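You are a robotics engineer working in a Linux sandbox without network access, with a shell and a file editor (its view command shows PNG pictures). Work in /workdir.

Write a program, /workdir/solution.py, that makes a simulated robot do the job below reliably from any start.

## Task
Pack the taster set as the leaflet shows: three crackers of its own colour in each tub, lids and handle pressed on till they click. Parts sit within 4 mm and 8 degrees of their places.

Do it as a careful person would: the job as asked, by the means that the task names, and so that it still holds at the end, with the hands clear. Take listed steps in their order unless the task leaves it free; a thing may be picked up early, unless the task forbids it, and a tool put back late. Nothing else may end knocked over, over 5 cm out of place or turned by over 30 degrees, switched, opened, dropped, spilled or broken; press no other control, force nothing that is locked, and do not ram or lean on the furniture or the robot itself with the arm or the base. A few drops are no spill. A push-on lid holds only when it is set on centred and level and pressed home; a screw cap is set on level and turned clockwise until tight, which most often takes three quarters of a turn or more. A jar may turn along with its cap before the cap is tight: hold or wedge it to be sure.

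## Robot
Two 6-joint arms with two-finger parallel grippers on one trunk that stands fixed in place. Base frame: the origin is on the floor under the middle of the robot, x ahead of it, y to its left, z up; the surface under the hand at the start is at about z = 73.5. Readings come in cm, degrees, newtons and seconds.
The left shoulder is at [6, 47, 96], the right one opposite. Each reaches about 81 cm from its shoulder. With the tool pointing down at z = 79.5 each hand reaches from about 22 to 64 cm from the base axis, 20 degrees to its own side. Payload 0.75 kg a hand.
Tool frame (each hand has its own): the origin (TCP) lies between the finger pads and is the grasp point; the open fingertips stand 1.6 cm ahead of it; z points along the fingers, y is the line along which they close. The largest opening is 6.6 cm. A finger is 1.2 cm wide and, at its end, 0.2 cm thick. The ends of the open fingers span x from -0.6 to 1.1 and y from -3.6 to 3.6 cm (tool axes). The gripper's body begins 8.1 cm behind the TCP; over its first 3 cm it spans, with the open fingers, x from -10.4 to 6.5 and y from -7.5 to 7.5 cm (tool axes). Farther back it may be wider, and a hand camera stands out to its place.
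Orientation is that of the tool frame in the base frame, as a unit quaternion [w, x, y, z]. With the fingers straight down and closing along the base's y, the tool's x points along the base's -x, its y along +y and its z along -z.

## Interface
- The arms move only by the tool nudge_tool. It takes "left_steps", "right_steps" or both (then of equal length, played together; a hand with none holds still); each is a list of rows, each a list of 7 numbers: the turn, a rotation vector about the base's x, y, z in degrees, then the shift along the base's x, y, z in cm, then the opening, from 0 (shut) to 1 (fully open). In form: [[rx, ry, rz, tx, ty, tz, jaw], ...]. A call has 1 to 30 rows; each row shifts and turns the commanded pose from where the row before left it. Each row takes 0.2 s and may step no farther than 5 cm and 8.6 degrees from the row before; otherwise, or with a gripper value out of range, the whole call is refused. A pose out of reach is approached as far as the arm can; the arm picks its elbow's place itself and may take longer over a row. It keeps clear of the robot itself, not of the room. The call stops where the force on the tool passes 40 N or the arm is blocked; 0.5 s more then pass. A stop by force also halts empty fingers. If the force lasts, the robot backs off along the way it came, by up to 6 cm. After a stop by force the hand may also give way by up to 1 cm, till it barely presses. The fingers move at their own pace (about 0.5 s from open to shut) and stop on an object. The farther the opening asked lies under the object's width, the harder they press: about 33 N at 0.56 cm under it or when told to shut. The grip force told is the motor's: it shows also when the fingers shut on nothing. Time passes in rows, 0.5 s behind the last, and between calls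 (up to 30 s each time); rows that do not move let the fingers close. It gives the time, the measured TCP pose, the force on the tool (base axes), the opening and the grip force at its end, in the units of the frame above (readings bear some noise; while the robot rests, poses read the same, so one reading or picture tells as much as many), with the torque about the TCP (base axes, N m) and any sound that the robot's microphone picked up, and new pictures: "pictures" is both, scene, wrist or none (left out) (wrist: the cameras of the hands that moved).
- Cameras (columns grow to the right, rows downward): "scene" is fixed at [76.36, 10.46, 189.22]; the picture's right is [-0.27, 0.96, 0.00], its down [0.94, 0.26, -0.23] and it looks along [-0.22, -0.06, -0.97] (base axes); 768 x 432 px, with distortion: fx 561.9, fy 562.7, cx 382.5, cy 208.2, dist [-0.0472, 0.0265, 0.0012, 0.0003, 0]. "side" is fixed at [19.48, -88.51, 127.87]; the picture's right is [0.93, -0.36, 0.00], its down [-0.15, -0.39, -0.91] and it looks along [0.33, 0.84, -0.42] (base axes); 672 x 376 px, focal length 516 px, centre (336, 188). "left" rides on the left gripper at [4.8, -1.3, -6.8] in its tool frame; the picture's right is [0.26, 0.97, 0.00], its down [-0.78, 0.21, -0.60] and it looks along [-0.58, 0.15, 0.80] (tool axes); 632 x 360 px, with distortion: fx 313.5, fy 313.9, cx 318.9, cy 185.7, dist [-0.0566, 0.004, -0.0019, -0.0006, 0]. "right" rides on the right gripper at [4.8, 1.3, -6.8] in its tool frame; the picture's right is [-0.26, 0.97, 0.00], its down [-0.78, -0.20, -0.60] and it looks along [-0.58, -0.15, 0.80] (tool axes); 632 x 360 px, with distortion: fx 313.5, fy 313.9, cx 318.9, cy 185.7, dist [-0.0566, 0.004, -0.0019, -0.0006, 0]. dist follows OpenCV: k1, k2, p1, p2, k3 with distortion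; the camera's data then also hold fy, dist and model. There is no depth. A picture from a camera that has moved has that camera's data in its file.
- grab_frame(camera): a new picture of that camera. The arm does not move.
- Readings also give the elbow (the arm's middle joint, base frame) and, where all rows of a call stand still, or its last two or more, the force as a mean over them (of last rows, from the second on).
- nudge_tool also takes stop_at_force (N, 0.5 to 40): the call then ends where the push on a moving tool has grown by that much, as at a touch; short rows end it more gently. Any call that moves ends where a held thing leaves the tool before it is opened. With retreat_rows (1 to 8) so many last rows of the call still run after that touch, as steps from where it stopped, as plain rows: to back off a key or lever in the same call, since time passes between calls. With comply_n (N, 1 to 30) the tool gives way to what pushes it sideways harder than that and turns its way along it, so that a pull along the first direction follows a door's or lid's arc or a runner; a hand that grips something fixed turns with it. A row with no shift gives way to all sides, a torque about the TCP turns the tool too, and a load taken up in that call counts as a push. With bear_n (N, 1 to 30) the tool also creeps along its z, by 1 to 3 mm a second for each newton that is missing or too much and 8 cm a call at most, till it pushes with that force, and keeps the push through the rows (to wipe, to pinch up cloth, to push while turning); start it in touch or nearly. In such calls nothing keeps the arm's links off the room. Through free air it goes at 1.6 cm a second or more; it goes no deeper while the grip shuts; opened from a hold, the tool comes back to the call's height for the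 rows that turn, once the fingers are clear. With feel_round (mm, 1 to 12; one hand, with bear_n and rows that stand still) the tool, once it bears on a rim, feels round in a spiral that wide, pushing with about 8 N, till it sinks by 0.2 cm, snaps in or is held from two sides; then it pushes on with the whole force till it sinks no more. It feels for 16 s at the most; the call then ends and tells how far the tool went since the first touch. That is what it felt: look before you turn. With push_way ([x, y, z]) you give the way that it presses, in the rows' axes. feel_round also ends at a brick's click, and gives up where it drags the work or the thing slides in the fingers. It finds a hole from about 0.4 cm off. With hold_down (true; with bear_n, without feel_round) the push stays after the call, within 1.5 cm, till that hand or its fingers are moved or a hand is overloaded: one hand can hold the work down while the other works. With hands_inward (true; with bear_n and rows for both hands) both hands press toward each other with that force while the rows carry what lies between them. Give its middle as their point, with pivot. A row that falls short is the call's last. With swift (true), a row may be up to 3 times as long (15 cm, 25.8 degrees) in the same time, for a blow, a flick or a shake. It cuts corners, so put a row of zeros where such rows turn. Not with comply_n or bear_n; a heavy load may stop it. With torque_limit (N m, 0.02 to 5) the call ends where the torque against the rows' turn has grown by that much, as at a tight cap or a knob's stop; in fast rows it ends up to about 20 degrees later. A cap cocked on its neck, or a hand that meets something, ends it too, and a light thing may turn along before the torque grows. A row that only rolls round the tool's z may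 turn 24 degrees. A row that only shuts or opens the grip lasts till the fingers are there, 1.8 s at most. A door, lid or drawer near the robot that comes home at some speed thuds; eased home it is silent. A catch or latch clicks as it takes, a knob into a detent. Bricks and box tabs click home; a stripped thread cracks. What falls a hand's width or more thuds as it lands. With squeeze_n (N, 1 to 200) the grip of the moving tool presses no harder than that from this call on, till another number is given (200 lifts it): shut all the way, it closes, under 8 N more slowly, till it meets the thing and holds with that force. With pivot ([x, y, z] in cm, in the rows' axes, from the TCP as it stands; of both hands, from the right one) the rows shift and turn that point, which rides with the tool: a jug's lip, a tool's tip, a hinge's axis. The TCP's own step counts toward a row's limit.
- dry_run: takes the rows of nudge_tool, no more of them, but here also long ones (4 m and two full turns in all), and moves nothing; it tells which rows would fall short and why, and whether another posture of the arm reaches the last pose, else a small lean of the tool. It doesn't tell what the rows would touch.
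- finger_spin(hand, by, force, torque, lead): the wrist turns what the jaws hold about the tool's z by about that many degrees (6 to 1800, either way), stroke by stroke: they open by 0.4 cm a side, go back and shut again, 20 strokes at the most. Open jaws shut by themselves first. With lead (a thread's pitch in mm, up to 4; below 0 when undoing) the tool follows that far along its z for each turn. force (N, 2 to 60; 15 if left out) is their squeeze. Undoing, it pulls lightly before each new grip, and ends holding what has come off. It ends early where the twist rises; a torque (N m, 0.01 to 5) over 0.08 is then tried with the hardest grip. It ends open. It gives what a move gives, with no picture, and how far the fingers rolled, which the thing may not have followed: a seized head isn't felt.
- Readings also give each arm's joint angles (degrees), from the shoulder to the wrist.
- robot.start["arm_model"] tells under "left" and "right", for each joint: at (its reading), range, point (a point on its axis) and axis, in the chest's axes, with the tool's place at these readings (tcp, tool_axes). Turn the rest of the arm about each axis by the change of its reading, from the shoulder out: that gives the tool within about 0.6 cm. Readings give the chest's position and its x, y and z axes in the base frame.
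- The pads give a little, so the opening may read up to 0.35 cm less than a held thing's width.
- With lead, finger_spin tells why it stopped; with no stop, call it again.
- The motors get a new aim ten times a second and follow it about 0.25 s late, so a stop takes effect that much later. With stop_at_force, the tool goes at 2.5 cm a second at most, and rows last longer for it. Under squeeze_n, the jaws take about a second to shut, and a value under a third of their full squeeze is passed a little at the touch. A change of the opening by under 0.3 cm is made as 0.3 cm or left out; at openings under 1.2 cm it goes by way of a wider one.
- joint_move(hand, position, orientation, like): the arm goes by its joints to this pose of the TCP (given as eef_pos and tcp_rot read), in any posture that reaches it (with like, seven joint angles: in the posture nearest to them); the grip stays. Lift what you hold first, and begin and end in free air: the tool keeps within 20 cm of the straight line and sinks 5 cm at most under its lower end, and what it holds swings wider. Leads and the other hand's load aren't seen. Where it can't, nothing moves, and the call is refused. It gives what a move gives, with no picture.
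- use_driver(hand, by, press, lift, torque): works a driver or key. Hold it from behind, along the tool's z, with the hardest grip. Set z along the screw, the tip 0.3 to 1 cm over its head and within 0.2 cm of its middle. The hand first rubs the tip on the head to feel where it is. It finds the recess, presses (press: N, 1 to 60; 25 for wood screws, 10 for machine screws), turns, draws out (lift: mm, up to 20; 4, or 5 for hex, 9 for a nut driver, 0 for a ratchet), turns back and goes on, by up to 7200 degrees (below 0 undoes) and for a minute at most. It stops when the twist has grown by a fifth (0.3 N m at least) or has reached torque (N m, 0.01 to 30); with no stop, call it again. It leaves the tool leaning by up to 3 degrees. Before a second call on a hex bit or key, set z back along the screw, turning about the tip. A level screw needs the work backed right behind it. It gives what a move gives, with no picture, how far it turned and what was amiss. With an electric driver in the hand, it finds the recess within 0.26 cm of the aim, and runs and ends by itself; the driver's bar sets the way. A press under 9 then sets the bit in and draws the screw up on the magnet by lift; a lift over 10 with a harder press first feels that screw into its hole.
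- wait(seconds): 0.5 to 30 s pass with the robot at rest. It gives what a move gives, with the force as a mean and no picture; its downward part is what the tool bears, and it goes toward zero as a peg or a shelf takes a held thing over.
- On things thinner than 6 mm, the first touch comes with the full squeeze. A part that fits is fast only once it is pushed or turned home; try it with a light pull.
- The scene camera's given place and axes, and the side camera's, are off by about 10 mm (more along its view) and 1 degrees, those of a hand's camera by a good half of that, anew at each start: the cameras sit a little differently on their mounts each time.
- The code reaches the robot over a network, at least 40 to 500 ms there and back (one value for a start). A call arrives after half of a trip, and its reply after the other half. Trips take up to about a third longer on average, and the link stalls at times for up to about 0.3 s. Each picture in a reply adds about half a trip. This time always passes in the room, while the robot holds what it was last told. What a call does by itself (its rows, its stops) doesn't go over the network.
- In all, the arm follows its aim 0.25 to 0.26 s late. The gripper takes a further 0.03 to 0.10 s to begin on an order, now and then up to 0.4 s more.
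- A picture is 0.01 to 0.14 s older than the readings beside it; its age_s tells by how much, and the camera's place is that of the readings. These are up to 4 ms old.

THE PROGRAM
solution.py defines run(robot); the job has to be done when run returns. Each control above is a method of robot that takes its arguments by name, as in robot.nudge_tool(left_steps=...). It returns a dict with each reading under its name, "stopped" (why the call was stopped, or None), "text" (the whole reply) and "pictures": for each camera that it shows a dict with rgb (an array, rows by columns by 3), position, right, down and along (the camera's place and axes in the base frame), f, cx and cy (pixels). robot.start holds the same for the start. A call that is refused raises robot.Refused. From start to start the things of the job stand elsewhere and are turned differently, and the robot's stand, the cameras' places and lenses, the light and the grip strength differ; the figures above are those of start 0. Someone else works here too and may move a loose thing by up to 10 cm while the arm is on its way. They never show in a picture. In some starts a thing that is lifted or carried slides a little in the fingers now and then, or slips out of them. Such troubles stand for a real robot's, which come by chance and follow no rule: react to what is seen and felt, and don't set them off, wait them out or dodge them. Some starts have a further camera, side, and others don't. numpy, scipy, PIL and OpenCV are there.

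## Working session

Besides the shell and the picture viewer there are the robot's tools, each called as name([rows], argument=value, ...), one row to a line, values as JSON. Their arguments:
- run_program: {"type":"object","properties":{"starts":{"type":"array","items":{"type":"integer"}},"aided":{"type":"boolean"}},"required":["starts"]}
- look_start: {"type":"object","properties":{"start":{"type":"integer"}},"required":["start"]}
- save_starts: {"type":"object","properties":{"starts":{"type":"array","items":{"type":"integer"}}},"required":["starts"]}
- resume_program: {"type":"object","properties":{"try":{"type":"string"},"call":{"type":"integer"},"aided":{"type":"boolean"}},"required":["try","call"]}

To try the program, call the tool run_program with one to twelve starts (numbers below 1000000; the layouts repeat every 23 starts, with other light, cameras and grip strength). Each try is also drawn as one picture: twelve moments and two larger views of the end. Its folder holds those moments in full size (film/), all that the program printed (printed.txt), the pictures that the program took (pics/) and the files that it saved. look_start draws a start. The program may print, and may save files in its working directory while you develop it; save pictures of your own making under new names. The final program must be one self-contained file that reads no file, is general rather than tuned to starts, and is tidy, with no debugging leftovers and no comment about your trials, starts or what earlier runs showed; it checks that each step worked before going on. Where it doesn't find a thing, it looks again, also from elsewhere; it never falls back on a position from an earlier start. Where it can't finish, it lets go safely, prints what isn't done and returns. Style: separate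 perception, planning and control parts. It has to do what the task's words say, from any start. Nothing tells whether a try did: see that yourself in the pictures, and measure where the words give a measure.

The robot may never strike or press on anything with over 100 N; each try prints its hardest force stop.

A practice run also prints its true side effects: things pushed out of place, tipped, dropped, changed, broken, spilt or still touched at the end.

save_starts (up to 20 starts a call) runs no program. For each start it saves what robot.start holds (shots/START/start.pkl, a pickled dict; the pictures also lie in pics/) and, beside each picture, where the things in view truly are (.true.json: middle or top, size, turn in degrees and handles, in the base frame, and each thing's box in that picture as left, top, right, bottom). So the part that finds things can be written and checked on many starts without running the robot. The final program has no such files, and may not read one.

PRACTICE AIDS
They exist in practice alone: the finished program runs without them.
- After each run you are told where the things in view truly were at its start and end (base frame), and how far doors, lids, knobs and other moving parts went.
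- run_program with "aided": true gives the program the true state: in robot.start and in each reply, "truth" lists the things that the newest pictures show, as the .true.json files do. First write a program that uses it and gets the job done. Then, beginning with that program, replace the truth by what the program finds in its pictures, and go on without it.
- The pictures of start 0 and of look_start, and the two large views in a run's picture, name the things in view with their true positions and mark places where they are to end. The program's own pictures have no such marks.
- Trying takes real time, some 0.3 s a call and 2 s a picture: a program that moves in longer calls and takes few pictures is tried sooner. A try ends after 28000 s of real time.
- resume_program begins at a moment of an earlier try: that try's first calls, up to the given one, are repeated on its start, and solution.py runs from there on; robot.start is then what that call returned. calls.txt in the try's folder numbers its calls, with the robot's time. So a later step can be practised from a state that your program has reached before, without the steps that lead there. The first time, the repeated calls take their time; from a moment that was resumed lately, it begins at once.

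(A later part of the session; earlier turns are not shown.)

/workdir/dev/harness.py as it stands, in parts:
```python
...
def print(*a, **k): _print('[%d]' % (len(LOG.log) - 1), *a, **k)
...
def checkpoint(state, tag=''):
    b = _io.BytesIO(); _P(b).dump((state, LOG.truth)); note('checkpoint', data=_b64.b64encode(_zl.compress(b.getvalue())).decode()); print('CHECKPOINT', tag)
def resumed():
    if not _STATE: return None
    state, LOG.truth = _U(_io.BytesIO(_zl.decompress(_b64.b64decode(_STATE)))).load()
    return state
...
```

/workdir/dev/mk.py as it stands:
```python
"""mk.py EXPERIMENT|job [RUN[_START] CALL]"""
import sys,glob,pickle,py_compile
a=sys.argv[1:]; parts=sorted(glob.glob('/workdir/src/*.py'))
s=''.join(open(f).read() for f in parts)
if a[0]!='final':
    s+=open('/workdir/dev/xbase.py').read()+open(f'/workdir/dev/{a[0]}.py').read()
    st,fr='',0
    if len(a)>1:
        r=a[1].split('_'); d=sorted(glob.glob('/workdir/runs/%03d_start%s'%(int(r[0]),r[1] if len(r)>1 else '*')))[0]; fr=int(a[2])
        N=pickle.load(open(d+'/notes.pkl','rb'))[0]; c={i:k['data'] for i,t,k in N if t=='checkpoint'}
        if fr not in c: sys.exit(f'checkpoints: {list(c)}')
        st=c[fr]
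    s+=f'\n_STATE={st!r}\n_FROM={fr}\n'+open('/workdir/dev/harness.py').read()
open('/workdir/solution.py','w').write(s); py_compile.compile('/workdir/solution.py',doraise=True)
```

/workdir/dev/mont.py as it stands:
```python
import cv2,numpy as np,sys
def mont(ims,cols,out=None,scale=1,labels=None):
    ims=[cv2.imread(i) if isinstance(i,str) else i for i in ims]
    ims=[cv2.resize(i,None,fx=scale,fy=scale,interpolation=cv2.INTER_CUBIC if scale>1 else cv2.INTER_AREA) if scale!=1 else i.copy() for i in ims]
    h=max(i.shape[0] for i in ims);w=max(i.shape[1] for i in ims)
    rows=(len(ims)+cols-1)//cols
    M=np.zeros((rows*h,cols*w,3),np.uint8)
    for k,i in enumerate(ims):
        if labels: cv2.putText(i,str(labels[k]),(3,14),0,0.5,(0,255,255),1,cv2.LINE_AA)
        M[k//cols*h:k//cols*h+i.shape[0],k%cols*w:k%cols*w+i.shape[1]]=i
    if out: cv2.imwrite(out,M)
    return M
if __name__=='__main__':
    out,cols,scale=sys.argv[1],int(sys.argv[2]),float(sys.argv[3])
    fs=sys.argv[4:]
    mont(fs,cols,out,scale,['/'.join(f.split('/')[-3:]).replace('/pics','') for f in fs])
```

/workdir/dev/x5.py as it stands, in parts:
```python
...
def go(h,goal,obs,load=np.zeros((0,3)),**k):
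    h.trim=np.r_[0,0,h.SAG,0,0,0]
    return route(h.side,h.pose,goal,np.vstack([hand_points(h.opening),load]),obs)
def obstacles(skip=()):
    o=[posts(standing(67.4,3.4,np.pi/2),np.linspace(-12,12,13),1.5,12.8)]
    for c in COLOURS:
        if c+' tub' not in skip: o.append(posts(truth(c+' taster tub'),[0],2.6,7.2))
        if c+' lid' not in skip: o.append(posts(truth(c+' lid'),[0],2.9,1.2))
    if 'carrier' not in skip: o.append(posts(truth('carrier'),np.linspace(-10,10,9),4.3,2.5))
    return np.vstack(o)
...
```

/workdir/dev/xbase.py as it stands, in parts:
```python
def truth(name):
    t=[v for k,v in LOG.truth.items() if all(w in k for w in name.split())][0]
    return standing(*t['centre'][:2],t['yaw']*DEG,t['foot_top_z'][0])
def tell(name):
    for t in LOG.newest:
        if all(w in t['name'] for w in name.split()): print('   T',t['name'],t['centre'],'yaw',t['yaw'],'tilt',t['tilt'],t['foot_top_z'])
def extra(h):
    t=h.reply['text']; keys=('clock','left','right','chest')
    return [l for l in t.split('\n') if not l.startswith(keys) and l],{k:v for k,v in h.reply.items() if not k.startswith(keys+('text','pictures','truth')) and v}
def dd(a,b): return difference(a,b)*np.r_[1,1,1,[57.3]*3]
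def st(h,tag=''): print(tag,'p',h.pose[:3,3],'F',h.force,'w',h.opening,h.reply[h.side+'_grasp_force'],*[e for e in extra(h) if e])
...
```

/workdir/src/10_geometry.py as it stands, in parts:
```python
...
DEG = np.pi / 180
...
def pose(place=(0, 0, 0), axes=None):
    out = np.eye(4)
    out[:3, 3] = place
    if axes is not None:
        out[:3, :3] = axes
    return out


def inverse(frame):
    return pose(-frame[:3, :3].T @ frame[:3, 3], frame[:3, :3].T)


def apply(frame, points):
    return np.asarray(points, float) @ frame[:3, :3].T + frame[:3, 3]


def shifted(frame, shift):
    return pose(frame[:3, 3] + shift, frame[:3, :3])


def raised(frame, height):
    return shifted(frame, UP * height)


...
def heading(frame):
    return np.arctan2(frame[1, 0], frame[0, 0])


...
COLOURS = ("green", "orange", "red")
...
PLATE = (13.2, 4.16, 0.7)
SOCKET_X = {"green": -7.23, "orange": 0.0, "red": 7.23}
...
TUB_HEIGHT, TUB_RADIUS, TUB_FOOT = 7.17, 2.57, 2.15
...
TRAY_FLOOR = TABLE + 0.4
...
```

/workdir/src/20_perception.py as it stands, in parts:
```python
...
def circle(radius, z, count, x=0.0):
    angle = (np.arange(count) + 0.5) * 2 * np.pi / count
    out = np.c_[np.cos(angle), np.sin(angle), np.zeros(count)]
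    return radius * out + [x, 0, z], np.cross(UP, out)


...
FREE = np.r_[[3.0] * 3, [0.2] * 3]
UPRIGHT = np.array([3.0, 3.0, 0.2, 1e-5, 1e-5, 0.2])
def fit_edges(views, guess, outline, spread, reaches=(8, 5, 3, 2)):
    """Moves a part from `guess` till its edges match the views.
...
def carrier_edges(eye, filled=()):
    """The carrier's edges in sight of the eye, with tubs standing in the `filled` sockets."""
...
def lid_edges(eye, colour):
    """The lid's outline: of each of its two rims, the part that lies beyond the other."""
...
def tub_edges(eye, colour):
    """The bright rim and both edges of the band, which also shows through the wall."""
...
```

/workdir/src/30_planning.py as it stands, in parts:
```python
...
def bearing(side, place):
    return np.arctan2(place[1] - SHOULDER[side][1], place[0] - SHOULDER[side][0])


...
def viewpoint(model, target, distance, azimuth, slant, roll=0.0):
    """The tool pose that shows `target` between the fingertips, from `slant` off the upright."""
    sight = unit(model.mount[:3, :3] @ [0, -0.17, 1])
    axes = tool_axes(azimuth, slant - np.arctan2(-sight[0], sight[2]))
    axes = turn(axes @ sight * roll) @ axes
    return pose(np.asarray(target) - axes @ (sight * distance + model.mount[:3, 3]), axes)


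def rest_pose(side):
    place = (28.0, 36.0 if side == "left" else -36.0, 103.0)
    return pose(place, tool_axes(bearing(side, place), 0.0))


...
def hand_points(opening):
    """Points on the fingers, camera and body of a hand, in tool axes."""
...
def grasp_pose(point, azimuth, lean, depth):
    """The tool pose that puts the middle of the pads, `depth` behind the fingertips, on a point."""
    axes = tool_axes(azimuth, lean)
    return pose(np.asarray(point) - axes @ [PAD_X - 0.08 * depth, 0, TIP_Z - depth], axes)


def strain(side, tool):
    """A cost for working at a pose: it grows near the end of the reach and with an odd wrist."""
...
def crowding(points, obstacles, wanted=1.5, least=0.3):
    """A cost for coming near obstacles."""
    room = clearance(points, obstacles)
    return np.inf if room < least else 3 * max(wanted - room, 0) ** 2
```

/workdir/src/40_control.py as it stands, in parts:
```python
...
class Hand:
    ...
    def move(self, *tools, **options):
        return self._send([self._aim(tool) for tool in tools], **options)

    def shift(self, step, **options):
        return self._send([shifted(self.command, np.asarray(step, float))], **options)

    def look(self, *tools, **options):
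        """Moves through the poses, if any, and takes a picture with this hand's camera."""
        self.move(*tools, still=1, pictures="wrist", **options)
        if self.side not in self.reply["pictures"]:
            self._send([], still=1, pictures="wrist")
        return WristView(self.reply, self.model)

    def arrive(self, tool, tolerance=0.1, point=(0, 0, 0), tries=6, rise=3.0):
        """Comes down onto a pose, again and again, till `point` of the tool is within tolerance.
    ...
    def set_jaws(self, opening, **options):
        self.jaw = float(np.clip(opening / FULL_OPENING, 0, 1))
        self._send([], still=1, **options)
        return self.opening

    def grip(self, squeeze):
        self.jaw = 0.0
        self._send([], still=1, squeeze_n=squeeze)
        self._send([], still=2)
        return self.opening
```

```bash
cd /workdir; head -45 runs/012_start15/printed.txt | tail -30; sed -n '1,/^def run/p' dev/x5.py | head -n -1 > dev/x6.py; cat >> dev/x6.py <<'E'
def plan(side,p,depth,goal,obs,opening=6.6,axis=None):
    best=(np.inf,)
    for lean in range(5,46,5):
        a=min(((strain(side,T)+crowding(apply(T,hand_points(opening)),obs),da,T) for da in range(-45,46,15) for T in [grasp_pose(p,bearing(side,p)+da*DEG,lean*DEG,depth)]),key=lambda x:x[0])
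        b=min(((strain(side,T)+(3*np.sin(az-axis)**2),da,T) for da in range(-45,46,15) for az in [bearing(side,goal)+da*DEG] for T in [grasp_pose(goal,az,lean*DEG,depth)]),key=lambda x:x[0])
        c=a[0]+b[0]+(lean/25)**2
        if c<best[0]: best=(c,a[2],b[2],lean,a[1],b[1])
    print('plan',best[0],best[3:]); return best[1:3]
def run(robot):
    j=resumed(); R,L=j.hands['right'],j.hands['left']; C=j.cal.carrier; done=[]
    for col in COLOURS:
        h=R; t=truth(col+' taster tub'); S=C@pose((SOCKET_X[col],0,PLATE[2])); obs=obstacles([col+' tub']); ol=lambda e:tub_edges(e,col)
        T,T2=plan('right',t[:3,3]+[0,0,5.6],.7,S[:3,3]+[0,0,5.6],obs,axis=heading(C))
        v=h.look(*go(h,raised(T,6),obstacles())); f=fit_edges([v],t,ol,UPRIGHT,(16,10,6,3,2)); print(col,'fit',f.agreeing,f.share,dd(f.frame,t))
        T=shifted(T,f.frame[:3,3]-t[:3,3]); print('arrive',h.arrive(raised(T,3),.15)); h.shift((0,0,-3),speed=1.5); print(dd(h.pose,T)); h.grip(12); st(h,'grip')
        held=inverse(h.pose)@f.frame; load=apply(held,circle(2.6,0,12)[0])
        v=h.look(raised(T,3),speed=1.5); f=fit_edges([v],v.tool@held,ol,FREE,(16,10,6,3,2)); print('held',f.agreeing,f.share,dd(f.frame,v.tool@held)); tell(col+' taster tub')
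        v=h.look(*go(h,raised(T2,5),obs,load),speed=3); f=fit_edges([v],v.tool@held,ol,FREE,(16,10,6,3,2)); print('held',f.agreeing,f.share,dd(f.frame,v.tool@held)); tell(col+' taster tub')
        g=fit_edges([v],C,lambda e:carrier_edges(e,done),FREE); print('car',g.agreeing,g.share,dd(g.frame,C))
        held=inverse(v.tool)@f.frame; T2=shifted(T2,S[:3,3]-(T2@held)[:3,3])
        print('arrive',h.arrive(raised(T2,2.3),.08,held[:3,3]))
        for k in range(5): h.shift((0,0,-(1.5,.4,.25,.25,.25)[k]),speed=.75); print('down',(h.pose@held)[:3,3]-S[:3,3],h.force)
        h.set_jaws(6.0); v=h.look(raised(T2,6),speed=2); h.set_jaws(6.6); f=fit_edges([v],S,ol,FREE); print('seated',f.agreeing,f.share,dd(f.frame,S)); tell(col+' taster tub'); tell('carrier'); done.append(col)
    R.move(*go(R,rest_pose('right'),obstacles())); checkpoint(j)
    h=L
    for col,p,z,sq in (('green',(43.8,20.2),.25,4),('orange',(39.2,23.0),.1,4),('red',(46.7,25.6),.5,6)):
        S=C@pose((SOCKET_X[col],0,PLATE[2]+TUB_HEIGHT)); p=np.r_[p,TRAY_FLOOR+z]+[0,.25,0]
        T=grasp_pose(p,bearing('left',p),0,0); T2=grasp_pose(S[:3,3],bearing('left',S[:3,3]),0,0)
        h.look(*go(h,raised(T,5),obstacles())); h.set_jaws(4.4); print('arrive',h.arrive(raised(T,2),.15)); h.shift((0,0,-2),speed=1); print(dd(h.pose,T)); h.look(); h.grip(sq); st(h,'grip')
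        h.look(raised(T,3),speed=1.5); st(h,'up'); tell(col+' cracker')
        h.move(*go(h,raised(T2,3),obstacles()),speed=3); print('arrive',h.arrive(raised(T2,1),.1)); h.shift((0,0,-1.7),speed=.6); st(h,'in'); h.look(); h.set_jaws(h.opening+.5); st(h,'rel'); h.shift((0,0,4),speed=2); h.set_jaws(6.6); h.look(); tell(col+' cracker'); tell(col+' taster tub')
    L.move(*go(L,rest_pose('left'),obstacles())); checkpoint(j)
E
python dev/mk.py x6 12 100
```

```text
[18] survey (62, -30) 25 [ 48.64 -30.09 103.75]
[20] survey (50, 33) 25 [ 37.06  32.97 104.16]
[21] survey (62, 5) 35 [ 45.66  12.31 101.55]
[30] arrive [0.2  0.17 0.21]
[31] tips [1.17 1.17 1.18 1.18] F [-0.1  0.9  3.6]
[32] tips [0.87 0.87 0.88 0.88] F [0.2 1.5 4.5]
[33] tips [0.63 0.63 0.64 0.64] F [0.1 1.6 5.8]
[34] tips [0.42 0.43 0.43 0.44] F [0.6 1.6 4.5]
[35] tips [0.14 0.14 0.14 0.15] F [-1.  -1.6  4.7]
[36] tips [-0.06 -0.05 -0.05 -0.04] F [0.2 1.2 7.7]
[37] tips [-0.06 -0.05 -0.05 -0.04] F [-1.2 -1.4 13.6]
[38] tips [-0.07 -0.06 -0.06 -0.05] F [-2.6 -4.2 20.3]
[39] tips [-0.07 -0.06 -0.06 -0.05] F [-4.5 -6.2 25.6]
[46] arrive [-0.02 -0.04  0.03]
[47] tips [0.63 0.65 1.04 1.06] F [-1.6 -2.3  4.3]
[48] tips [0.56 0.56 0.97 0.98] F [-0.9 -2.   4.4]
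[49] tips [0.31 0.32 0.72 0.73] F [-1.6 -2.3  5.4]
[50] tips [0.03 0.04 0.44 0.45] F [-2.3 -2.4  6.4]
[51] tips [0.03 0.04 0.45 0.45] F [-2.7 -5.8 10.5]
[52] tips [0.03 0.03 0.44 0.44] F [-6.3 -9.7 18.8]
[53] tips [0.03 0.02 0.45 0.44] F [ -8.5 -11.8  26.2]
[54] tips [0.03 0.01 0.44 0.43] F [ -9.3 -15.8  32.2]
[55] tips [0.06 0.03 0.48 0.45] F [-1.5 -1.2  2.1]
[63] arrive [0.02 0.03 0.  ]
[64] tips [0.98 0.98 0.98 0.99] F [-0.2 -1.1  4.5]
[65] tips [0.64 0.65 0.64 0.65] F [-2.1  1.7  4.5]
[66] tips [0.29 0.3  0.29 0.3 ] F [-2.7  3.   5.2]
[67] tips [0.09 0.1  0.09 0.1 ] F [-3.6  4.9  7. ]
[68] tips [0.09 0.08 0.09 0.08] F [-4.7  6.5 13.6]
[69] tips [0.09 0.08 0.09 0.08] F [-6.4  8.7 18. ]
```

resume_program(try="012_start15", call=100, aided=true)

```text
start 15: the program ran to its end; ended at 358 s after 130 calls; force stops 1, the hardest at 45 N; side effects: none; picture: runs/013_start15/film.png
truly, at the start (base frame, cm): pink tub carrier middle [45.3, 3.0, 74.7], turned 178.0 degrees; green taster tub middle [42.6, -25.7, 77.1], turned 43.0 degrees; green wheel cracker middle [44.6, 33.2, 74.7], turned -163.0 degrees; green wheel cracker middle [43.8, 20.2, 74.7], turned 109.0 degrees; green wheel cracker middle [56.7, 32.6, 74.7], turned -119.0 degrees; orange taster tub middle [50.4, -37.4, 77.1], turned -163.0 degrees; orange wheel cracker middle [39.2, 23.0, 74.7], turned -127.0 degrees; orange wheel cracker middle [52.1, 35.2, 74.7], turned 56.0 degrees; orange wheel cracker middle [51.4, 22.7, 74.7], turned 39.0 degrees; red taster tub middle [54.5, -26.7, 77.1], turned 42.0 degrees; red wheel cracker middle [47.0, 37.7, 74.7], turned 53.0 degrees; red wheel cracker middle [46.7, 25.6, 74.7], turned -45.0 degrees; red wheel cracker middle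 [53.8, 27.5, 74.7], turned 142.0 degrees; green taster lid middle [69.8, -39.4, 74.1], turned 50.0 degrees; orange taster lid middle [68.8, -17.4, 74.1], turned 1.0 degrees; red taster lid middle [45.6, -9.9, 74.1], turned -35.0 degrees
truly, at the end (base frame, cm): pink tub carrier middle [28.9, -0.5, 74.7], turned 90.0 degrees; green taster tub middle [28.9, -7.8, 77.8], turned 106.0 degrees; green wheel cracker middle [44.6, 33.2, 74.7], turned -163.0 degrees; green wheel cracker middle [29.0, -7.8, 75.4], turned 78.0 degrees; green wheel cracker middle [56.7, 32.6, 74.7], turned -119.0 degrees; orange taster tub middle [28.9, -0.4, 77.8], turned -81.0 degrees; orange wheel cracker middle [28.9, -0.5, 75.4], turned -155.0 degrees; orange wheel cracker middle [52.1, 35.2, 74.7], turned 56.0 degrees; orange wheel cracker middle [51.4, 22.7, 74.7], turned 39.0 degrees; red taster tub middle [28.8, 6.8, 77.8], turned 101.0 degrees; red wheel cracker middle [47.0, 37.7, 74.7], turned 53.0 degrees; red wheel cracker middle [28.9, 6.7, 75.4], turned -80.0 degrees; red wheel cracker middle [53.8, 27.5, 74.7], turned 142.0 degrees; green taster lid middle [69.8, -39.4, 74.1], turned 50.0 degrees; orange taster lid middle [68.8, -17.4, 74.1], turned 1.0 degrees; red taster lid middle [45.6, -9.9, 74.1], turned -35.0 degrees
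 -0.09]
[195] [-0.13  0.08 -0.   -0.06 -0.05 -0.01]
[198] grip p [39.33 23.11 75.57] F [-0.9  0.8  4.6] w 2.93 4.2 ['stops so far: 1, the hardest at 45 N'] {'stops so far': '1, the hardest at 45 N'}
[199] up p [38.85 23.46 77.36] F [ 3.1 -0.4 -8. ] w 2.93 4.8 ['stops so far: 1, the hardest at 45 N'] {'stops so far': '1, the hardest at 45 N'}
[199]    T orange wheel cracker [38.7, 23.4, 76.5] yaw -127.0 tilt 2 [75.7, 77.4]
[199]    T orange wheel cracker [52.1, 35.2, 74.7] yaw 56.0 tilt 0 [73.9, 75.5]
[199]    T orange wheel cracker [51.4, 22.7, 74.7] yaw 39.0 tilt 0 [73.9, 75.5]
[202] arrive [-0.02  0.06  0.03]
[203] in p [29.   -0.6  82.36] F [-0.7 -1.6  3.6] w 2.93 4.1 ['stops so far: 1, the hardest at 45 N'] {'stops so far': '1, the hardest at 45 N'}
[205] rel p [29.   -0.59 82.33] F [-5.6 12.   4.8] w 3.27 0.0 ['stops so far: 1, the hardest at 45 N'] {'stops so far': '1, the hardest at 45 N'}
[208]    T orange wheel cracker [28.9, -0.5, 75.4] yaw -155.0 tilt 0 [74.6, 76.2]
[208]    T orange wheel cracker [52.1, 35.2, 74.7] yaw 56.0 tilt 0 [73.9, 75.5]
[208]    T orange wheel cracker [51.4, 22.7, 74.7] yaw 39.0 tilt 0 [73.9, 75.5]
[208]    T orange taster tub [28.9, -0.4, 77.8] yaw -81.0 tilt 0 [74.2, 81.4]
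[214] arrive [ 0.07  0.03 -0.08]
[215] [-0.03  0.04 -0.1  -0.02  0.   -0.19]
[218] grip p [47.   25.76 75.86] F [-2.9  1.3  4.3] w 2.77 5.0 ['stops so far: 1, the hardest at 45 N'] {'stops so far': '1, the hardest at 45 N'}
[219] up p [46.52 26.02 77.34] F [ 5.1 -2.6 -7.9] w 2.74 4.2 ['stops so far: 1, the hardest at 45 N'] {'stops so far': '1, the hardest at 45 N'}
[219]    T red wheel cracker [47.0, 37.7, 74.7] yaw 53.0 tilt 0 [73.9, 75.5]
[219]    T red wheel cracker [46.3, 26.0, 76.2] yaw -46.0 tilt 1 [75.3, 77.1]
[219]    T red wheel cracker [53.8, 27.5, 74.7] yaw 142.0 tilt 0 [73.9, 75.5]
[223] arrive [ 0.04  0.08 -0.12]
[224] in p [28.94  6.77 82.21] F [0.5 0.8 3.5] w 2.74 4.5 ['stops so far: 1, the hardest at 45 N'] {'stops so far': '1, the hardest at 45 N'}
[226] rel p [29.01  6.66 82.14] F [ 1.8 -3.6  6.9] w 3.23 0.0 ['stops so far: 1, the hardest at 45 N'] {'stops so far': '1, the hardest at 45 N'}
[229]    T red wheel cracker [47.0, 37.7, 74.7] yaw 53.0 tilt 0 [73.9, 75.5]
[229]    T red wheel cracker [28.9, 6.7, 75.4] yaw -80.0 tilt 0 [74.6, 76.2]
[229]    T red wheel cracker [53.8, 27.5, 74.7] yaw 142.0 tilt 0 [73.9, 75.5]
[229]    T red taster tub [28.8, 6.8, 77.8] yaw 101.0 tilt 0 [74.2, 81.4]
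[230] CHECKPOINT 
[230] real s 241 cpu 2
```

```bash
cd /workdir; sed -i "s/and l\],/and l and not l.startswith('stops so')],/; s/keys+('text',/keys+('stops so','text',/" dev/xbase.py; sed 's/\[.stops so far.*//' runs/013_start15/printed.txt | grep -v "T .* cracker .*74.7" | head -75; head -3 runs/013_start15/calls.txt; tail -2 runs/013_start15/calls.txt; python dev/lg.py 13 v/a.png 4 .75 101-230
```

```text
[100] plan 0.18150043071934166 (5, 0, 30)
[101] green fit 97 0.6217948717948718 [ 0.08  0.11 -0.    0.   -0.    0.  ]
[105] arrive [-0.09  0.04 -0.01]
[106] [-0.16  0.03 -0.07 -0.23 -0.22  0.13]
[108] grip p [ 42.64 -25.48  79.95] F [-0.4  0.   4. ] w 4.71 9.7 
[109] held 75 0.5952380952380952 [-0.05  0.16 -0.    0.68  0.07 -0.01]
[109]    T green taster tub [42.0, -25.9, 78.9] yaw 43.0 tilt 1 [75.3, 82.6]
[110] held 73 0.7373737373737373 [-0.12  0.04  0.02  0.35  0.34  0.  ]
[110]    T green taster tub [29.0, -7.4, 83.4] yaw 102.0 tilt 1 [79.7, 87.0]
[110] car 270 0.84375 [ 0.   -0.04  0.04  0.07  0.1   0.01]
[115] arrive [ 0.03 -0.05  0.06]
[116] down [ 0.01 -0.07  0.82] [0.8 1.6 3.5]
[117] down [-0.02 -0.06  0.43] [0.8 1.4 3.7]
[118] down [ 0.03 -0.04  0.13] [1.5 0.4 5.3]
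[119] down [0.02 0.01 0.11] [-0.6 -0.2  7.9]
[120] down [0.03 0.12 0.08] [-1.4 -2.1 13. ]
[123] seated 142 0.9281045751633987 [ 0.08  0.19  0.08  0.97 -0.27 -0.01]
[123]    T green taster tub [28.9, -7.6, 77.8] yaw 102.0 tilt 0 [74.2, 81.4]
[123]    T pink tub carrier [28.9, -0.5, 74.7] yaw 90.0 tilt 0 [73.5, 76.0]
[123] plan 0.18614373080363758 (5, 0, 30)
[124] orange fit 156 1.0 [ 0.13  0.03 -0.02  0.   -0.   -0.01]
[126] arrive [-0.04  0.12 -0.03]
[127] [-0.1   0.13 -0.04 -0.14  0.06  0.02]
[129] grip p [ 50.61 -37.13  79.91] F [-3.5 -0.2  3.9] w 4.75 9.3 
[130] held 110 0.8870967741935484 [ 0.05  0.26 -0.03  0.67 -0.65 -0.02]
[130]    T orange taster tub [49.8, -37.4, 78.8] yaw -163.0 tilt 0 [75.1, 82.4]
[131] held 92 0.7419354838709677 [-0.27  0.05  0.    0.6   0.72  0.01]
[131]    T orange taster tub [29.2, 0.0, 83.8] yaw -81.0 tilt 1 [80.1, 87.5]
[131] car 185 0.7283464566929134 [-0.01 -0.04 -0.    0.09  0.26  0.01]
[136] arrive [-0.02 -0.04 -0.01]
[137] down [0.02 0.04 0.76] [1.3 1.3 3.2]
[138] down [-0.01  0.09  0.39] [0.9 0.6 4.2]
[139] down [-0.01  0.09  0.17] [1.6 0.7 4.8]
[140] down [-0.02  0.17  0.15] [-0.4 -1.   8.8]
[141] down [0.02 0.23 0.01] [-3.1 -7.   8.4]
[144] seated 120 0.7361963190184049 [ 0.14 -0.01  0.14  0.09 -0.63  0.  ]
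[144]    T orange taster tub [28.9, -0.4, 77.8] yaw -81.0 tilt 0 [74.2, 81.4]
[144]    T pink tub carrier [28.9, -0.5, 74.7] yaw 90.0 tilt 0 [73.5, 76.0]
[144] plan 0.43558224669711826 (10, 0, 15)
[145] red fit 157 0.9751552795031055 [ 0.12  0.14  0.01  0.   -0.   -0.01]
[148] arrive [-0.01  0.13 -0.1 ]
[149] [-0.05  0.12 -0.09  0.03 -0.16  0.13]
[151] grip p [ 54.71 -26.36  79.91] F [-1.9 -1.   3.7] w 4.75 9.3 
[152] held 108 0.8571428571428571 [ 0.12  0.23 -0.03  0.98 -1.17 -0.02]
[152]    T red taster tub [53.9, -26.8, 78.4] yaw 41.0 tilt 0 [74.8, 82.0]
[153] held 111 0.8809523809523809 [-0.13  0.22  0.    1.64  0.16  0.  ]
[153]    T red taster tub [29.1, 7.1, 83.7] yaw 100.0 tilt 2 [80.0, 87.4]
[153] car 87 0.71900826446281 [-0.   -0.11  0.07 -0.13  0.39  0.3 ]
[159] arrive [-0.04 -0.16 -0.32]
[160] down [-0.01 -0.05  0.61] [-2.2 -2.3  3. ]
[161] down [-0.06 -0.09  0.24] [ -6.3 -14.1   2.9]
[162] down [-0.08  0.    0.18] [ -5.  -11.5   5.8]
[163] down [-0.03  0.1   0.18] [-1.7 -5.6  7.5]
[164] down [0.03 0.29 0.11] [1.  0.9 9.5]
[167] seated 138 0.8363636363636363 [ 0.03 -0.    0.2  -0.04 -0.27 -0.  ]
[167]    T red taster tub [28.9, 6.8, 77.8] yaw 101.0 tilt 0 [74.2, 81.4]
[167]    T pink tub carrier [28.9, -0.5, 74.7] yaw 90.0 tilt 0 [73.5, 76.0]
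[168] CHECKPOINT 
[172] arrive [0.   0.05 0.08]
[173] [0.02 0.   0.   0.13 0.08 0.01]
[176] grip p [44.05 20.18 75.67] F [-5.   3.1  2.4] w 2.89 2.5 
[177] up p [43.59 20.57 77.24] F [ 0.9 -1.6 -7. ] w 2.89 3.2 
[177]    T green wheel cracker [43.3, 20.6, 76.3] yaw 110.0 tilt 2 [75.4, 77.2]
[184] arrive [inf inf inf]
[185] in p [29.1  -8.06 83.9 ] F [ 10.7 -25.   -2.9] w 2.89 3.2 
[187] rel p [29.12 -8.13 84.6 ] F [-3.5  6.4 -4.1] w 3.38 0.1 
[190]    T green wheel cracker [29.0, -7.8, 75.4] yaw 78.0 tilt 0 [74.6, 76.2]
[190]    T green taster tub [28.9, -7.8, 77.8] yaw 106.0 tilt 0 [74.2, 81.4]
[194] arrive [-0.04  0.07 -0.09]
[195] [-0.13  0.08 -0.   -0.06 -0.05 -0.01]
[198] grip p [39.33 23.11 75.57] F [-0.9  0.8  4.6] w 2.93 4.2 
[199] up p [38.85 23.46 77.36] F [ 3.1 -0.4 -8. ] w 2.93 4.8 
[199]    T orange wheel cracker [38.7, 23.4, 76.5] yaw -127.0 tilt 2 [75.7, 77.4]
[202] arrive [-0.02  0.06  0.03]
[203] in p [29.   -0.6  82.36] F [-0.7 -1.6  3.6] w 2.93 4.1 
1 1.6 s joint_move
2 3.4 s joint_move
3 3.4 s grab_frame
229 354.5 s nudge_tool
230 357.8 s nudge_tool
['101 right', '109 right', '110 right', '122 right', '124 right', '130 right', '131 right', '143 right', '145 right', '152 right', '153 right', '166 right', '169 left', '174 left', '177 left', '186 left', '190 left', '191 left', '196 left', '199 left', '204 left', '208 left', '209 left', '216 left', '219 left', '225 left', '229 left']
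```

View /workdir/v/a.png

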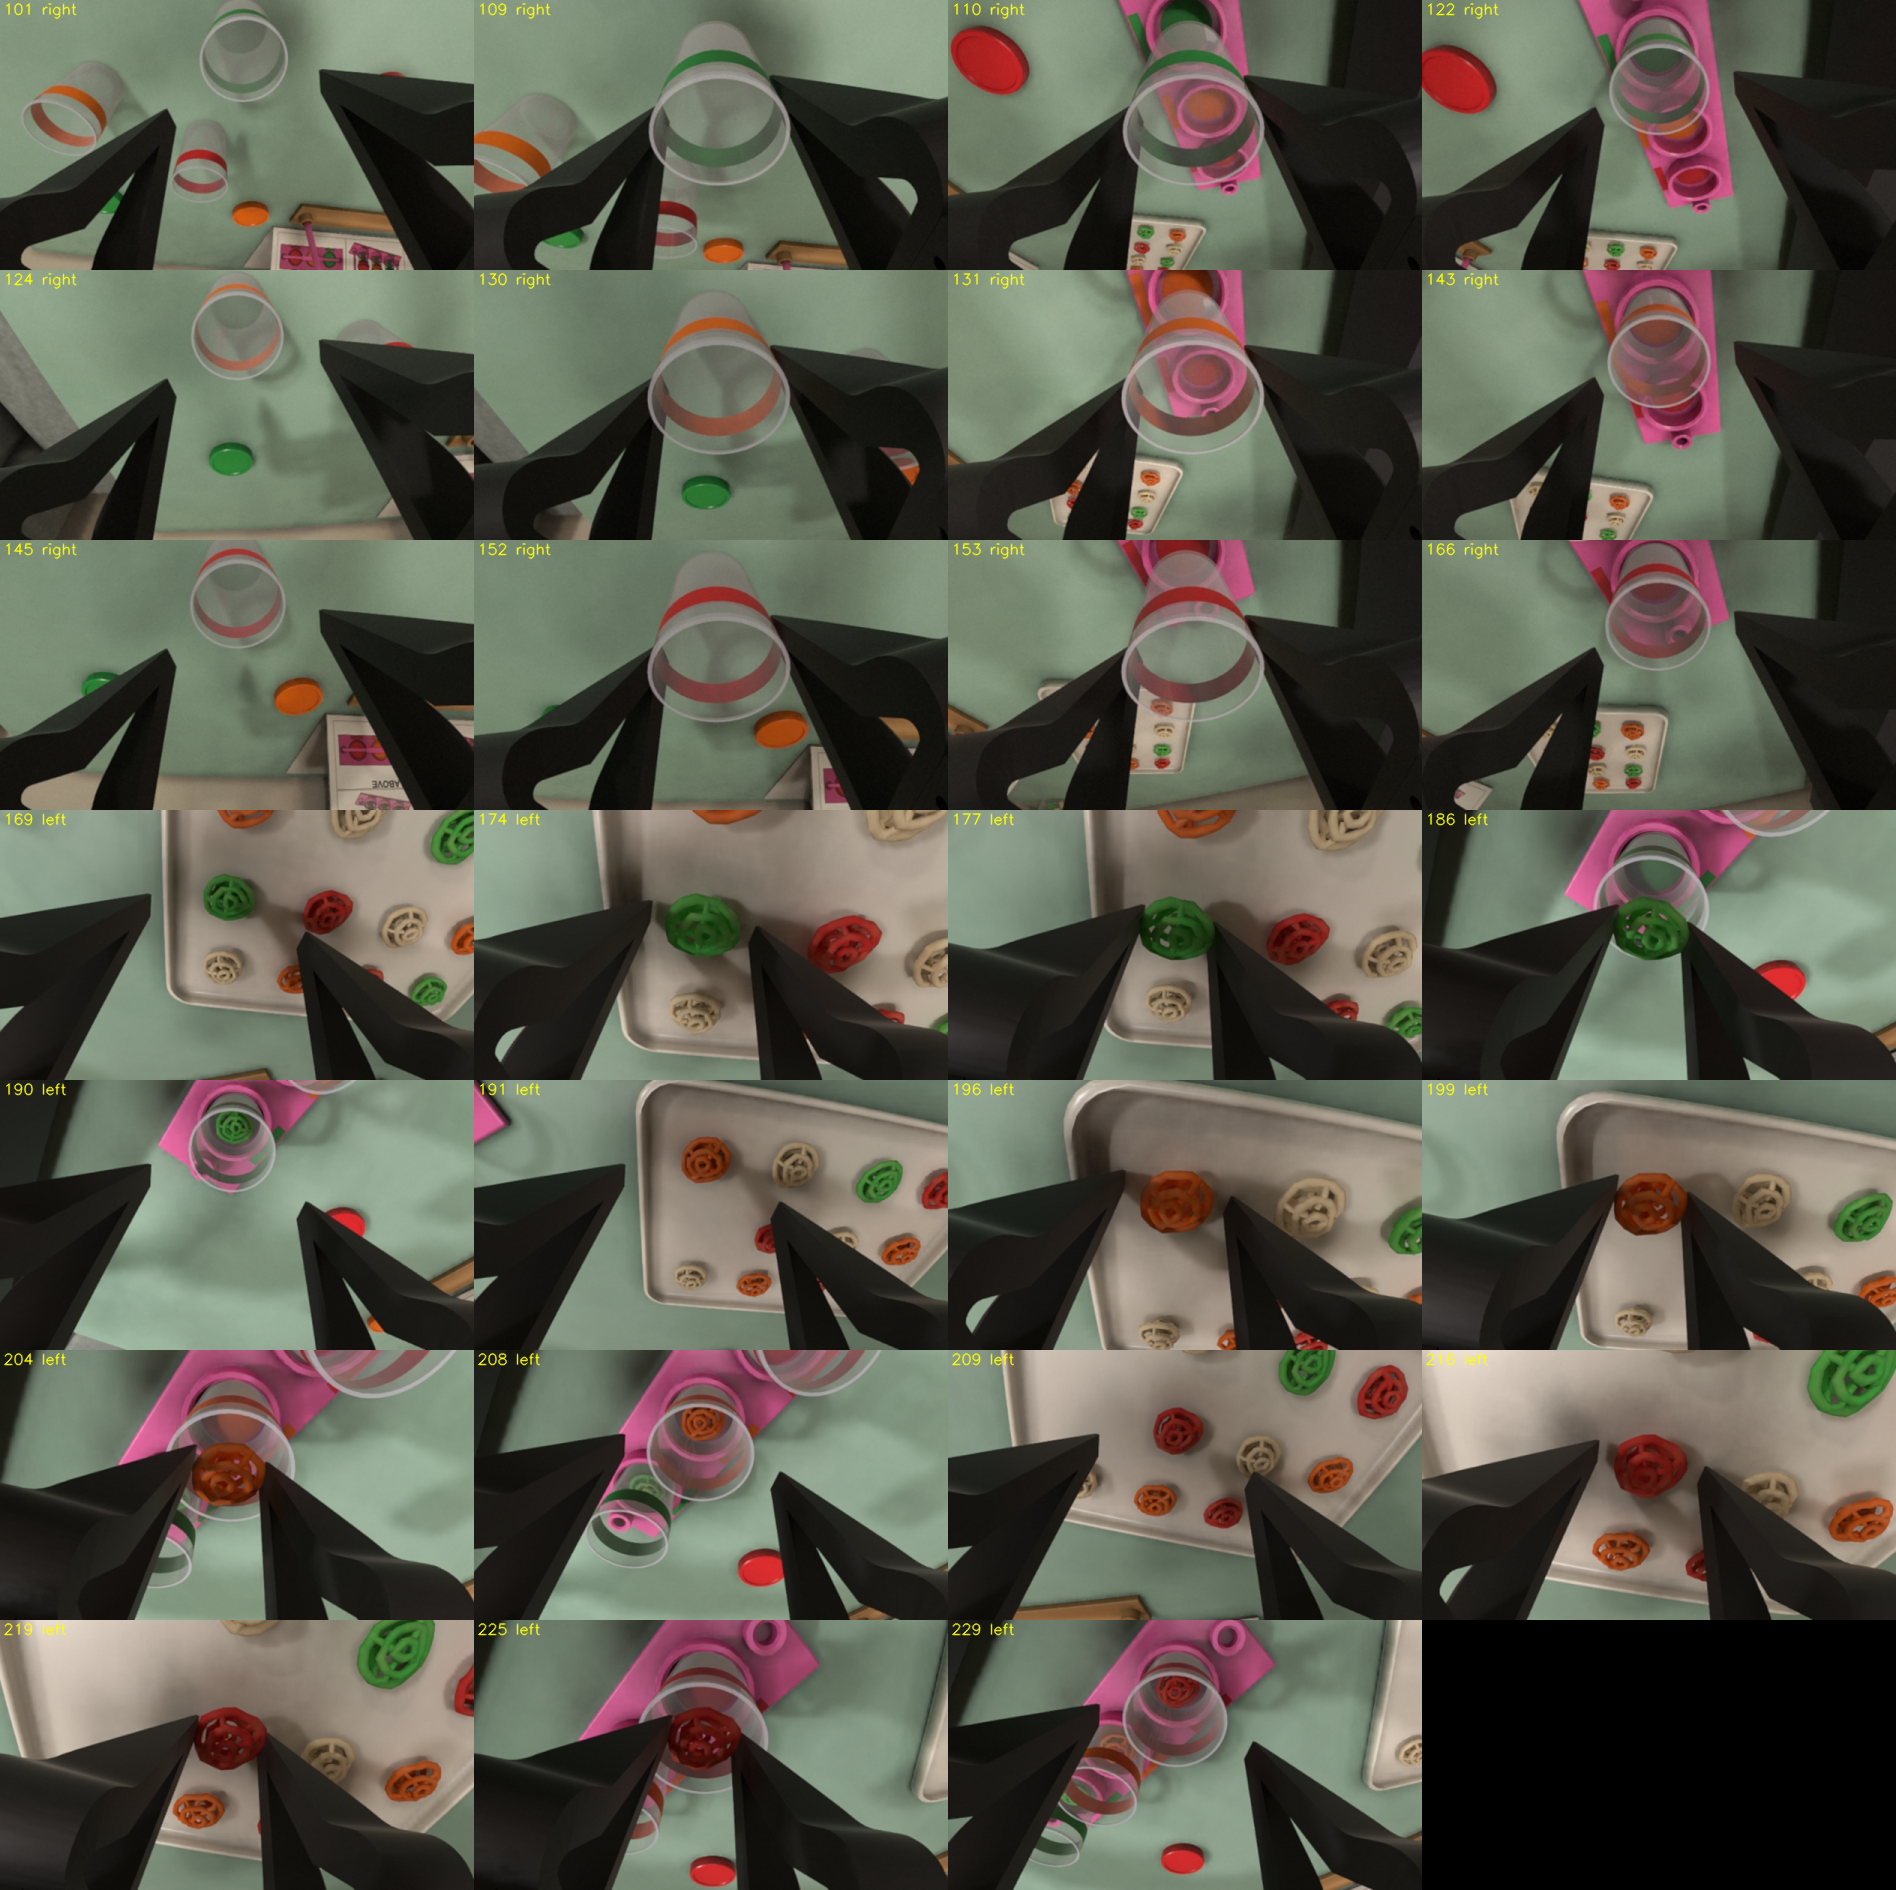

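```bash
cd /workdir; sed -n '1,/^def run/p' dev/x6.py | head -n -1 > dev/x7.py; cat >> dev/x7.py <<'E'
def run(robot):
    j=resumed(); R,L=j.hands['right'],j.hands['left']; C=j.cal.carrier
    h=L
    for col,p,z,sq in (('red',(47.0,37.7),.25,4),('orange',(52.1,35.2),.25,4),('red',(53.8,27.5),.25,4),('orange',(51.4,22.7),.25,4)):
        S=C@pose((SOCKET_X[col],0,PLATE[2]+TUB_HEIGHT)); p=np.r_[p,TRAY_FLOOR+z]+[0,.25,0]
        T,T2=plan('left',p,0,S[:3,3],obstacles(),4.4,heading(C))
        h.move(*go(h,raised(T,3),obstacles())); h.set_jaws(4.4); print('arrive',h.arrive(raised(T,2),.15)); h.shift((0,0,-2),speed=1); h.grip(sq); st(h,'grip')
        h.move(*go(h,raised(T2,3),obstacles()),speed=3); print('arrive',h.arrive(raised(T2,1),.1)); h.shift((0,0,-1.7),speed=.6); st(h,'in'); h.set_jaws(h.opening+.4); st(h,'rel'); h.shift((0,0,4),speed=2); h.set_jaws(6.6); h.look(); tell(col+' cracker'); tell(col+' taster tub')
    L.look(*go(L,viewpoint(L.model,apply(C,(7.2,0,6)),20,-80*DEG,55*DEG),obstacles())); checkpoint(j)
    h=R; col='red'; t=truth('red lid'); S=C@pose((SOCKET_X[col],0,PLATE[2])); ol=lambda e:lid_edges(e,col); obs=obstacles(['red lid'])
    v=h.look(*go(h,viewpoint(h.model,apply(S,(0,0,6)),16,bearing('right',S[:3,3]),45*DEG),obs)); f=fit_edges([v],S,lambda e:tub_edges(e,col),FREE); print('tub',f.agreeing,f.share,dd(f.frame,S))
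    S=pose(apply(f.frame,(0,0,TUB_HEIGHT)))
    T,T2=plan('right',t[:3,3]+[0,0,.55],.3,S[:3,3]+[0,0,.55],obs,axis=heading(C))
    v=h.look(*go(h,raised(T,5),obs)); f=fit_edges([v],t,ol,UPRIGHT,(16,10,6,3,2)); print(col,'fit',f.agreeing,f.share,dd(f.frame,t))
    T=shifted(T,f.frame[:3,3]-t[:3,3]); print('arrive',h.arrive(raised(T,2),.15)); h.shift((0,0,-2),speed=1); print(dd(h.pose,T)); h.grip(15); st(h,'grip')
    held=inverse(h.pose)@f.frame; load=apply(held,circle(2.9,0,12)[0])
    v=h.look(*go(h,raised(T2,3),obs,load),speed=3); f=fit_edges([v],v.tool@held,ol,np.r_[[1]*3,[2*DEG]*3],(16,10,6,3,2)); print('held',f.agreeing,f.share,dd(f.frame,v.tool@held)); tell('red lid')
    held=inverse(v.tool)@f.frame; T2=shifted(T2,S[:3,3]-(T2@held)[:3,3])
    print('arrive',h.arrive(raised(T2,.8),.06,held[:3,3])); L.look(); tell('red lid'); tell('red taster tub'); checkpoint((j,held,S))
    for k in range(14):
        h.shift((0,0,-(.5 if k==0 else .25))); print('down',(h.pose@held)[:3,3]-S[:3,3],h.force,extra(h))
        if k%3==2: L.look(); tell('red lid')
        if h.reply['stopped']: break
    h.set_jaws(6.6); st(h); h.look(raised(T2,6),speed=2); L.look(); tell('red lid'); tell('red taster tub'); checkpoint((j,held,S))
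E
python dev/mk.py x7 13 230
```

```text
(no output)
```

resume_program(try="013_start15", call=230, aided=true)

```text
start 15: the program ran to its end; ended at 517 s after 103 calls; force stops 0; side effects: none; picture: runs/014_start15/film.png
truly, at the start (base frame, cm): pink tub carrier middle [45.3, 3.0, 74.7], turned 178.0 degrees; green taster tub middle [42.6, -25.7, 77.1], turned 43.0 degrees; green wheel cracker middle [44.6, 33.2, 74.7], turned -163.0 degrees; green wheel cracker middle [43.8, 20.2, 74.7], turned 109.0 degrees; green wheel cracker middle [56.7, 32.6, 74.7], turned -119.0 degrees; orange taster tub middle [50.4, -37.4, 77.1], turned -163.0 degrees; orange wheel cracker middle [39.2, 23.0, 74.7], turned -127.0 degrees; orange wheel cracker middle [52.1, 35.2, 74.7], turned 56.0 degrees; orange wheel cracker middle [51.4, 22.7, 74.7], turned 39.0 degrees; red taster tub middle [54.5, -26.7, 77.1], turned 42.0 degrees; red wheel cracker middle [47.0, 37.7, 74.7], turned 53.0 degrees; red wheel cracker middle [46.7, 25.6, 74.7], turned -45.0 degrees; red wheel cracker middle [53.8, 27.5, 74.7], turned 142.0 degrees; green taster lid middle [69.8, -39.4, 74.1], turned 50.0 degrees; orange taster lid middle [68.8, -17.4, 74.1], turned 1.0 degrees; red taster lid middle [45.6, -9.9, 74.1], turned -35.0 degrees
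truly, at the end (base frame, cm): pink tub carrier middle [28.9, -0.5, 74.7], turned 90.0 degrees; green taster tub middle [28.9, -7.8, 77.8], turned 106.0 degrees; green wheel cracker middle [44.6, 33.2, 74.7], turned -163.0 degrees; green wheel cracker middle [29.0, -7.8, 75.4], turned 78.0 degrees; green wheel cracker middle [56.7, 32.6, 74.7], turned -119.0 degrees; orange taster tub middle [28.7, -0.5, 77.8], turned -84.0 degrees; orange wheel cracker middle [29.0, -0.4, 75.4], turned -158.0 degrees; orange wheel cracker middle [29.3, -0.2, 77.1], turned 5.0 degrees; orange wheel cracker middle [27.9, -0.8, 78.5], turned -27.0 degrees; red taster tub middle [28.8, 6.7, 77.8], turned 98.0 degrees; red wheel cracker middle [29.3, 6.7, 77.1], turned 49.0 degrees; red wheel cracker middle [28.8, 6.2, 75.4], turned -82.0 degrees; red wheel cracker middle [28.7, 6.6, 78.7], turned 70.0 degrees; green taster lid middle [69.8, -39.4, 74.1], turned 50.0 degrees; orange taster lid middle [68.8, -17.4, 74.1], turned 1.0 degrees; red taster lid middle [28.8, 6.7, 81.2], turned 2.0 degrees
  3.7  3.4] w 2.74 4.1
[293] arrive [-0.07  0.01 -0.03]
[294] in p [28.78 -0.48 82.35] F [ 0.9 -0.8  3.4] w 2.74 4.3
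[295] rel p [28.77 -0.48 82.21] F [-1.2  1.6  4.3] w 3.12 0.0
[298]    T orange wheel cracker [29.0, -0.5, 75.4] yaw -158.0 tilt 0 [74.6, 76.2]
[298]    T orange wheel cracker [29.3, -0.2, 77.1] yaw 5.0 tilt 0 [76.2, 77.9]
[298]    T orange wheel cracker [27.9, -0.9, 78.5] yaw -27.0 tilt 49 [76.4, 80.6]
[298]    T orange taster tub [28.7, -0.5, 77.8] yaw -84.0 tilt 0 [74.2, 81.4]
[299] CHECKPOINT 
[300] tub 164 0.9371428571428572 [-0.04  0.05  0.17  0.3  -0.4  -0.  ]
[300] plan 0.4759798808553768 (15, 0, 15)
[301] red fit 43 1.0 [-0.09  0.15  0.   -0.   -0.    0.  ]
[303] arrive [ 0.01 -0.05  0.06]
[304] [-0.03 -0.08  0.13 -0.05 -0.19 -0.01]
[306] grip p [45.48 -9.77 75.52] F [-1.5 -2.9  5.9] w 5.62 15.0
[307] held 57 1.0 [-0.01  0.08 -0.04  0.37  0.08 -0.  ]
[307]    T red taster lid [30.1, 6.7, 85.8] yaw 2.0 tilt 1 [85.2, 86.5]
[311] arrive [0.03 0.04 0.1 ]
[312]    T red taster lid [28.9, 6.9, 82.9] yaw 4.0 tilt 0 [82.3, 83.5]
[312]    T red taster tub [28.8, 6.7, 77.8] yaw 100.0 tilt 0 [74.2, 81.4]
[312] CHECKPOINT 
[313] down [ 0.01 -0.02  0.25] [-1.4 -1.6  2.9] ([], {})
[314] down [0.06 0.04 0.15] [0.7 1.4 3.7] ([], {})
[315] down [ 0.03  0.03 -0.14] [0.4 0.1 4.5] ([], {})
[316]    T red taster lid [28.9, 6.9, 81.8] yaw 4.0 tilt 0 [81.2, 82.4]
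[317] down [ 0.01 -0.05 -0.41] [0.6 0.7 4.6] ([], {})
[318] down [-0.02 -0.1  -0.67] [-0.6 -2.   3.4] ([], {})
[319] down [-0.   -0.06 -0.72] [-1.  -2.6  5.6] ([], {})
[320]    T red taster lid [28.8, 6.8, 81.3] yaw 4.0 tilt 0 [80.7, 81.9]
[321] down [ 0.01  0.01 -0.76] [-2.1 -7.   8.5] ([], {})
[322] down [ 0.08  0.06 -0.77] [ 1.5 -0.9  9.9] ([], {})
[323] down [ 0.09  0.16 -0.74] [ 0.5 -1.1 13.3] ([], {})
[324]    T red taster lid [28.9, 7.0, 81.3] yaw 4.0 tilt 1 [80.6, 81.9]
[325] down [ 0.13  0.27 -0.75] [ 0.7 -1.5 15.8] ([], {})
[326] down [ 0.15  0.38 -0.72] [ 0.2 -1.7 16.4] ([], {})
[327] down [ 0.18  0.42 -0.73] [-1.9 -6.1 19. ] ([], {})
[328]    T red taster lid [29.0, 7.3, 81.3] yaw 4.0 tilt 4 [80.5, 82.1]
[329] down [ 0.21  0.54 -0.83] [-0.1 -2.  19.2] (['heard: snap'], {'heard': 'snap'})
[330] down [ 0.2   0.63 -0.82] [-3.  -8.7 20.9] ([], {})
[331]  p [28.86  7.4  82.83] F [-2.7 -4.3 -0.6] w 6.61 0.0
[333]    T red taster lid [28.8, 6.7, 81.2] yaw 2.0 tilt 0 [80.6, 81.7]
[333]    T red taster tub [28.8, 6.7, 77.8] yaw 98.0 tilt 0 [74.2, 81.4]
[333] CHECKPOINT 
[333] real s 195 cpu 2
```

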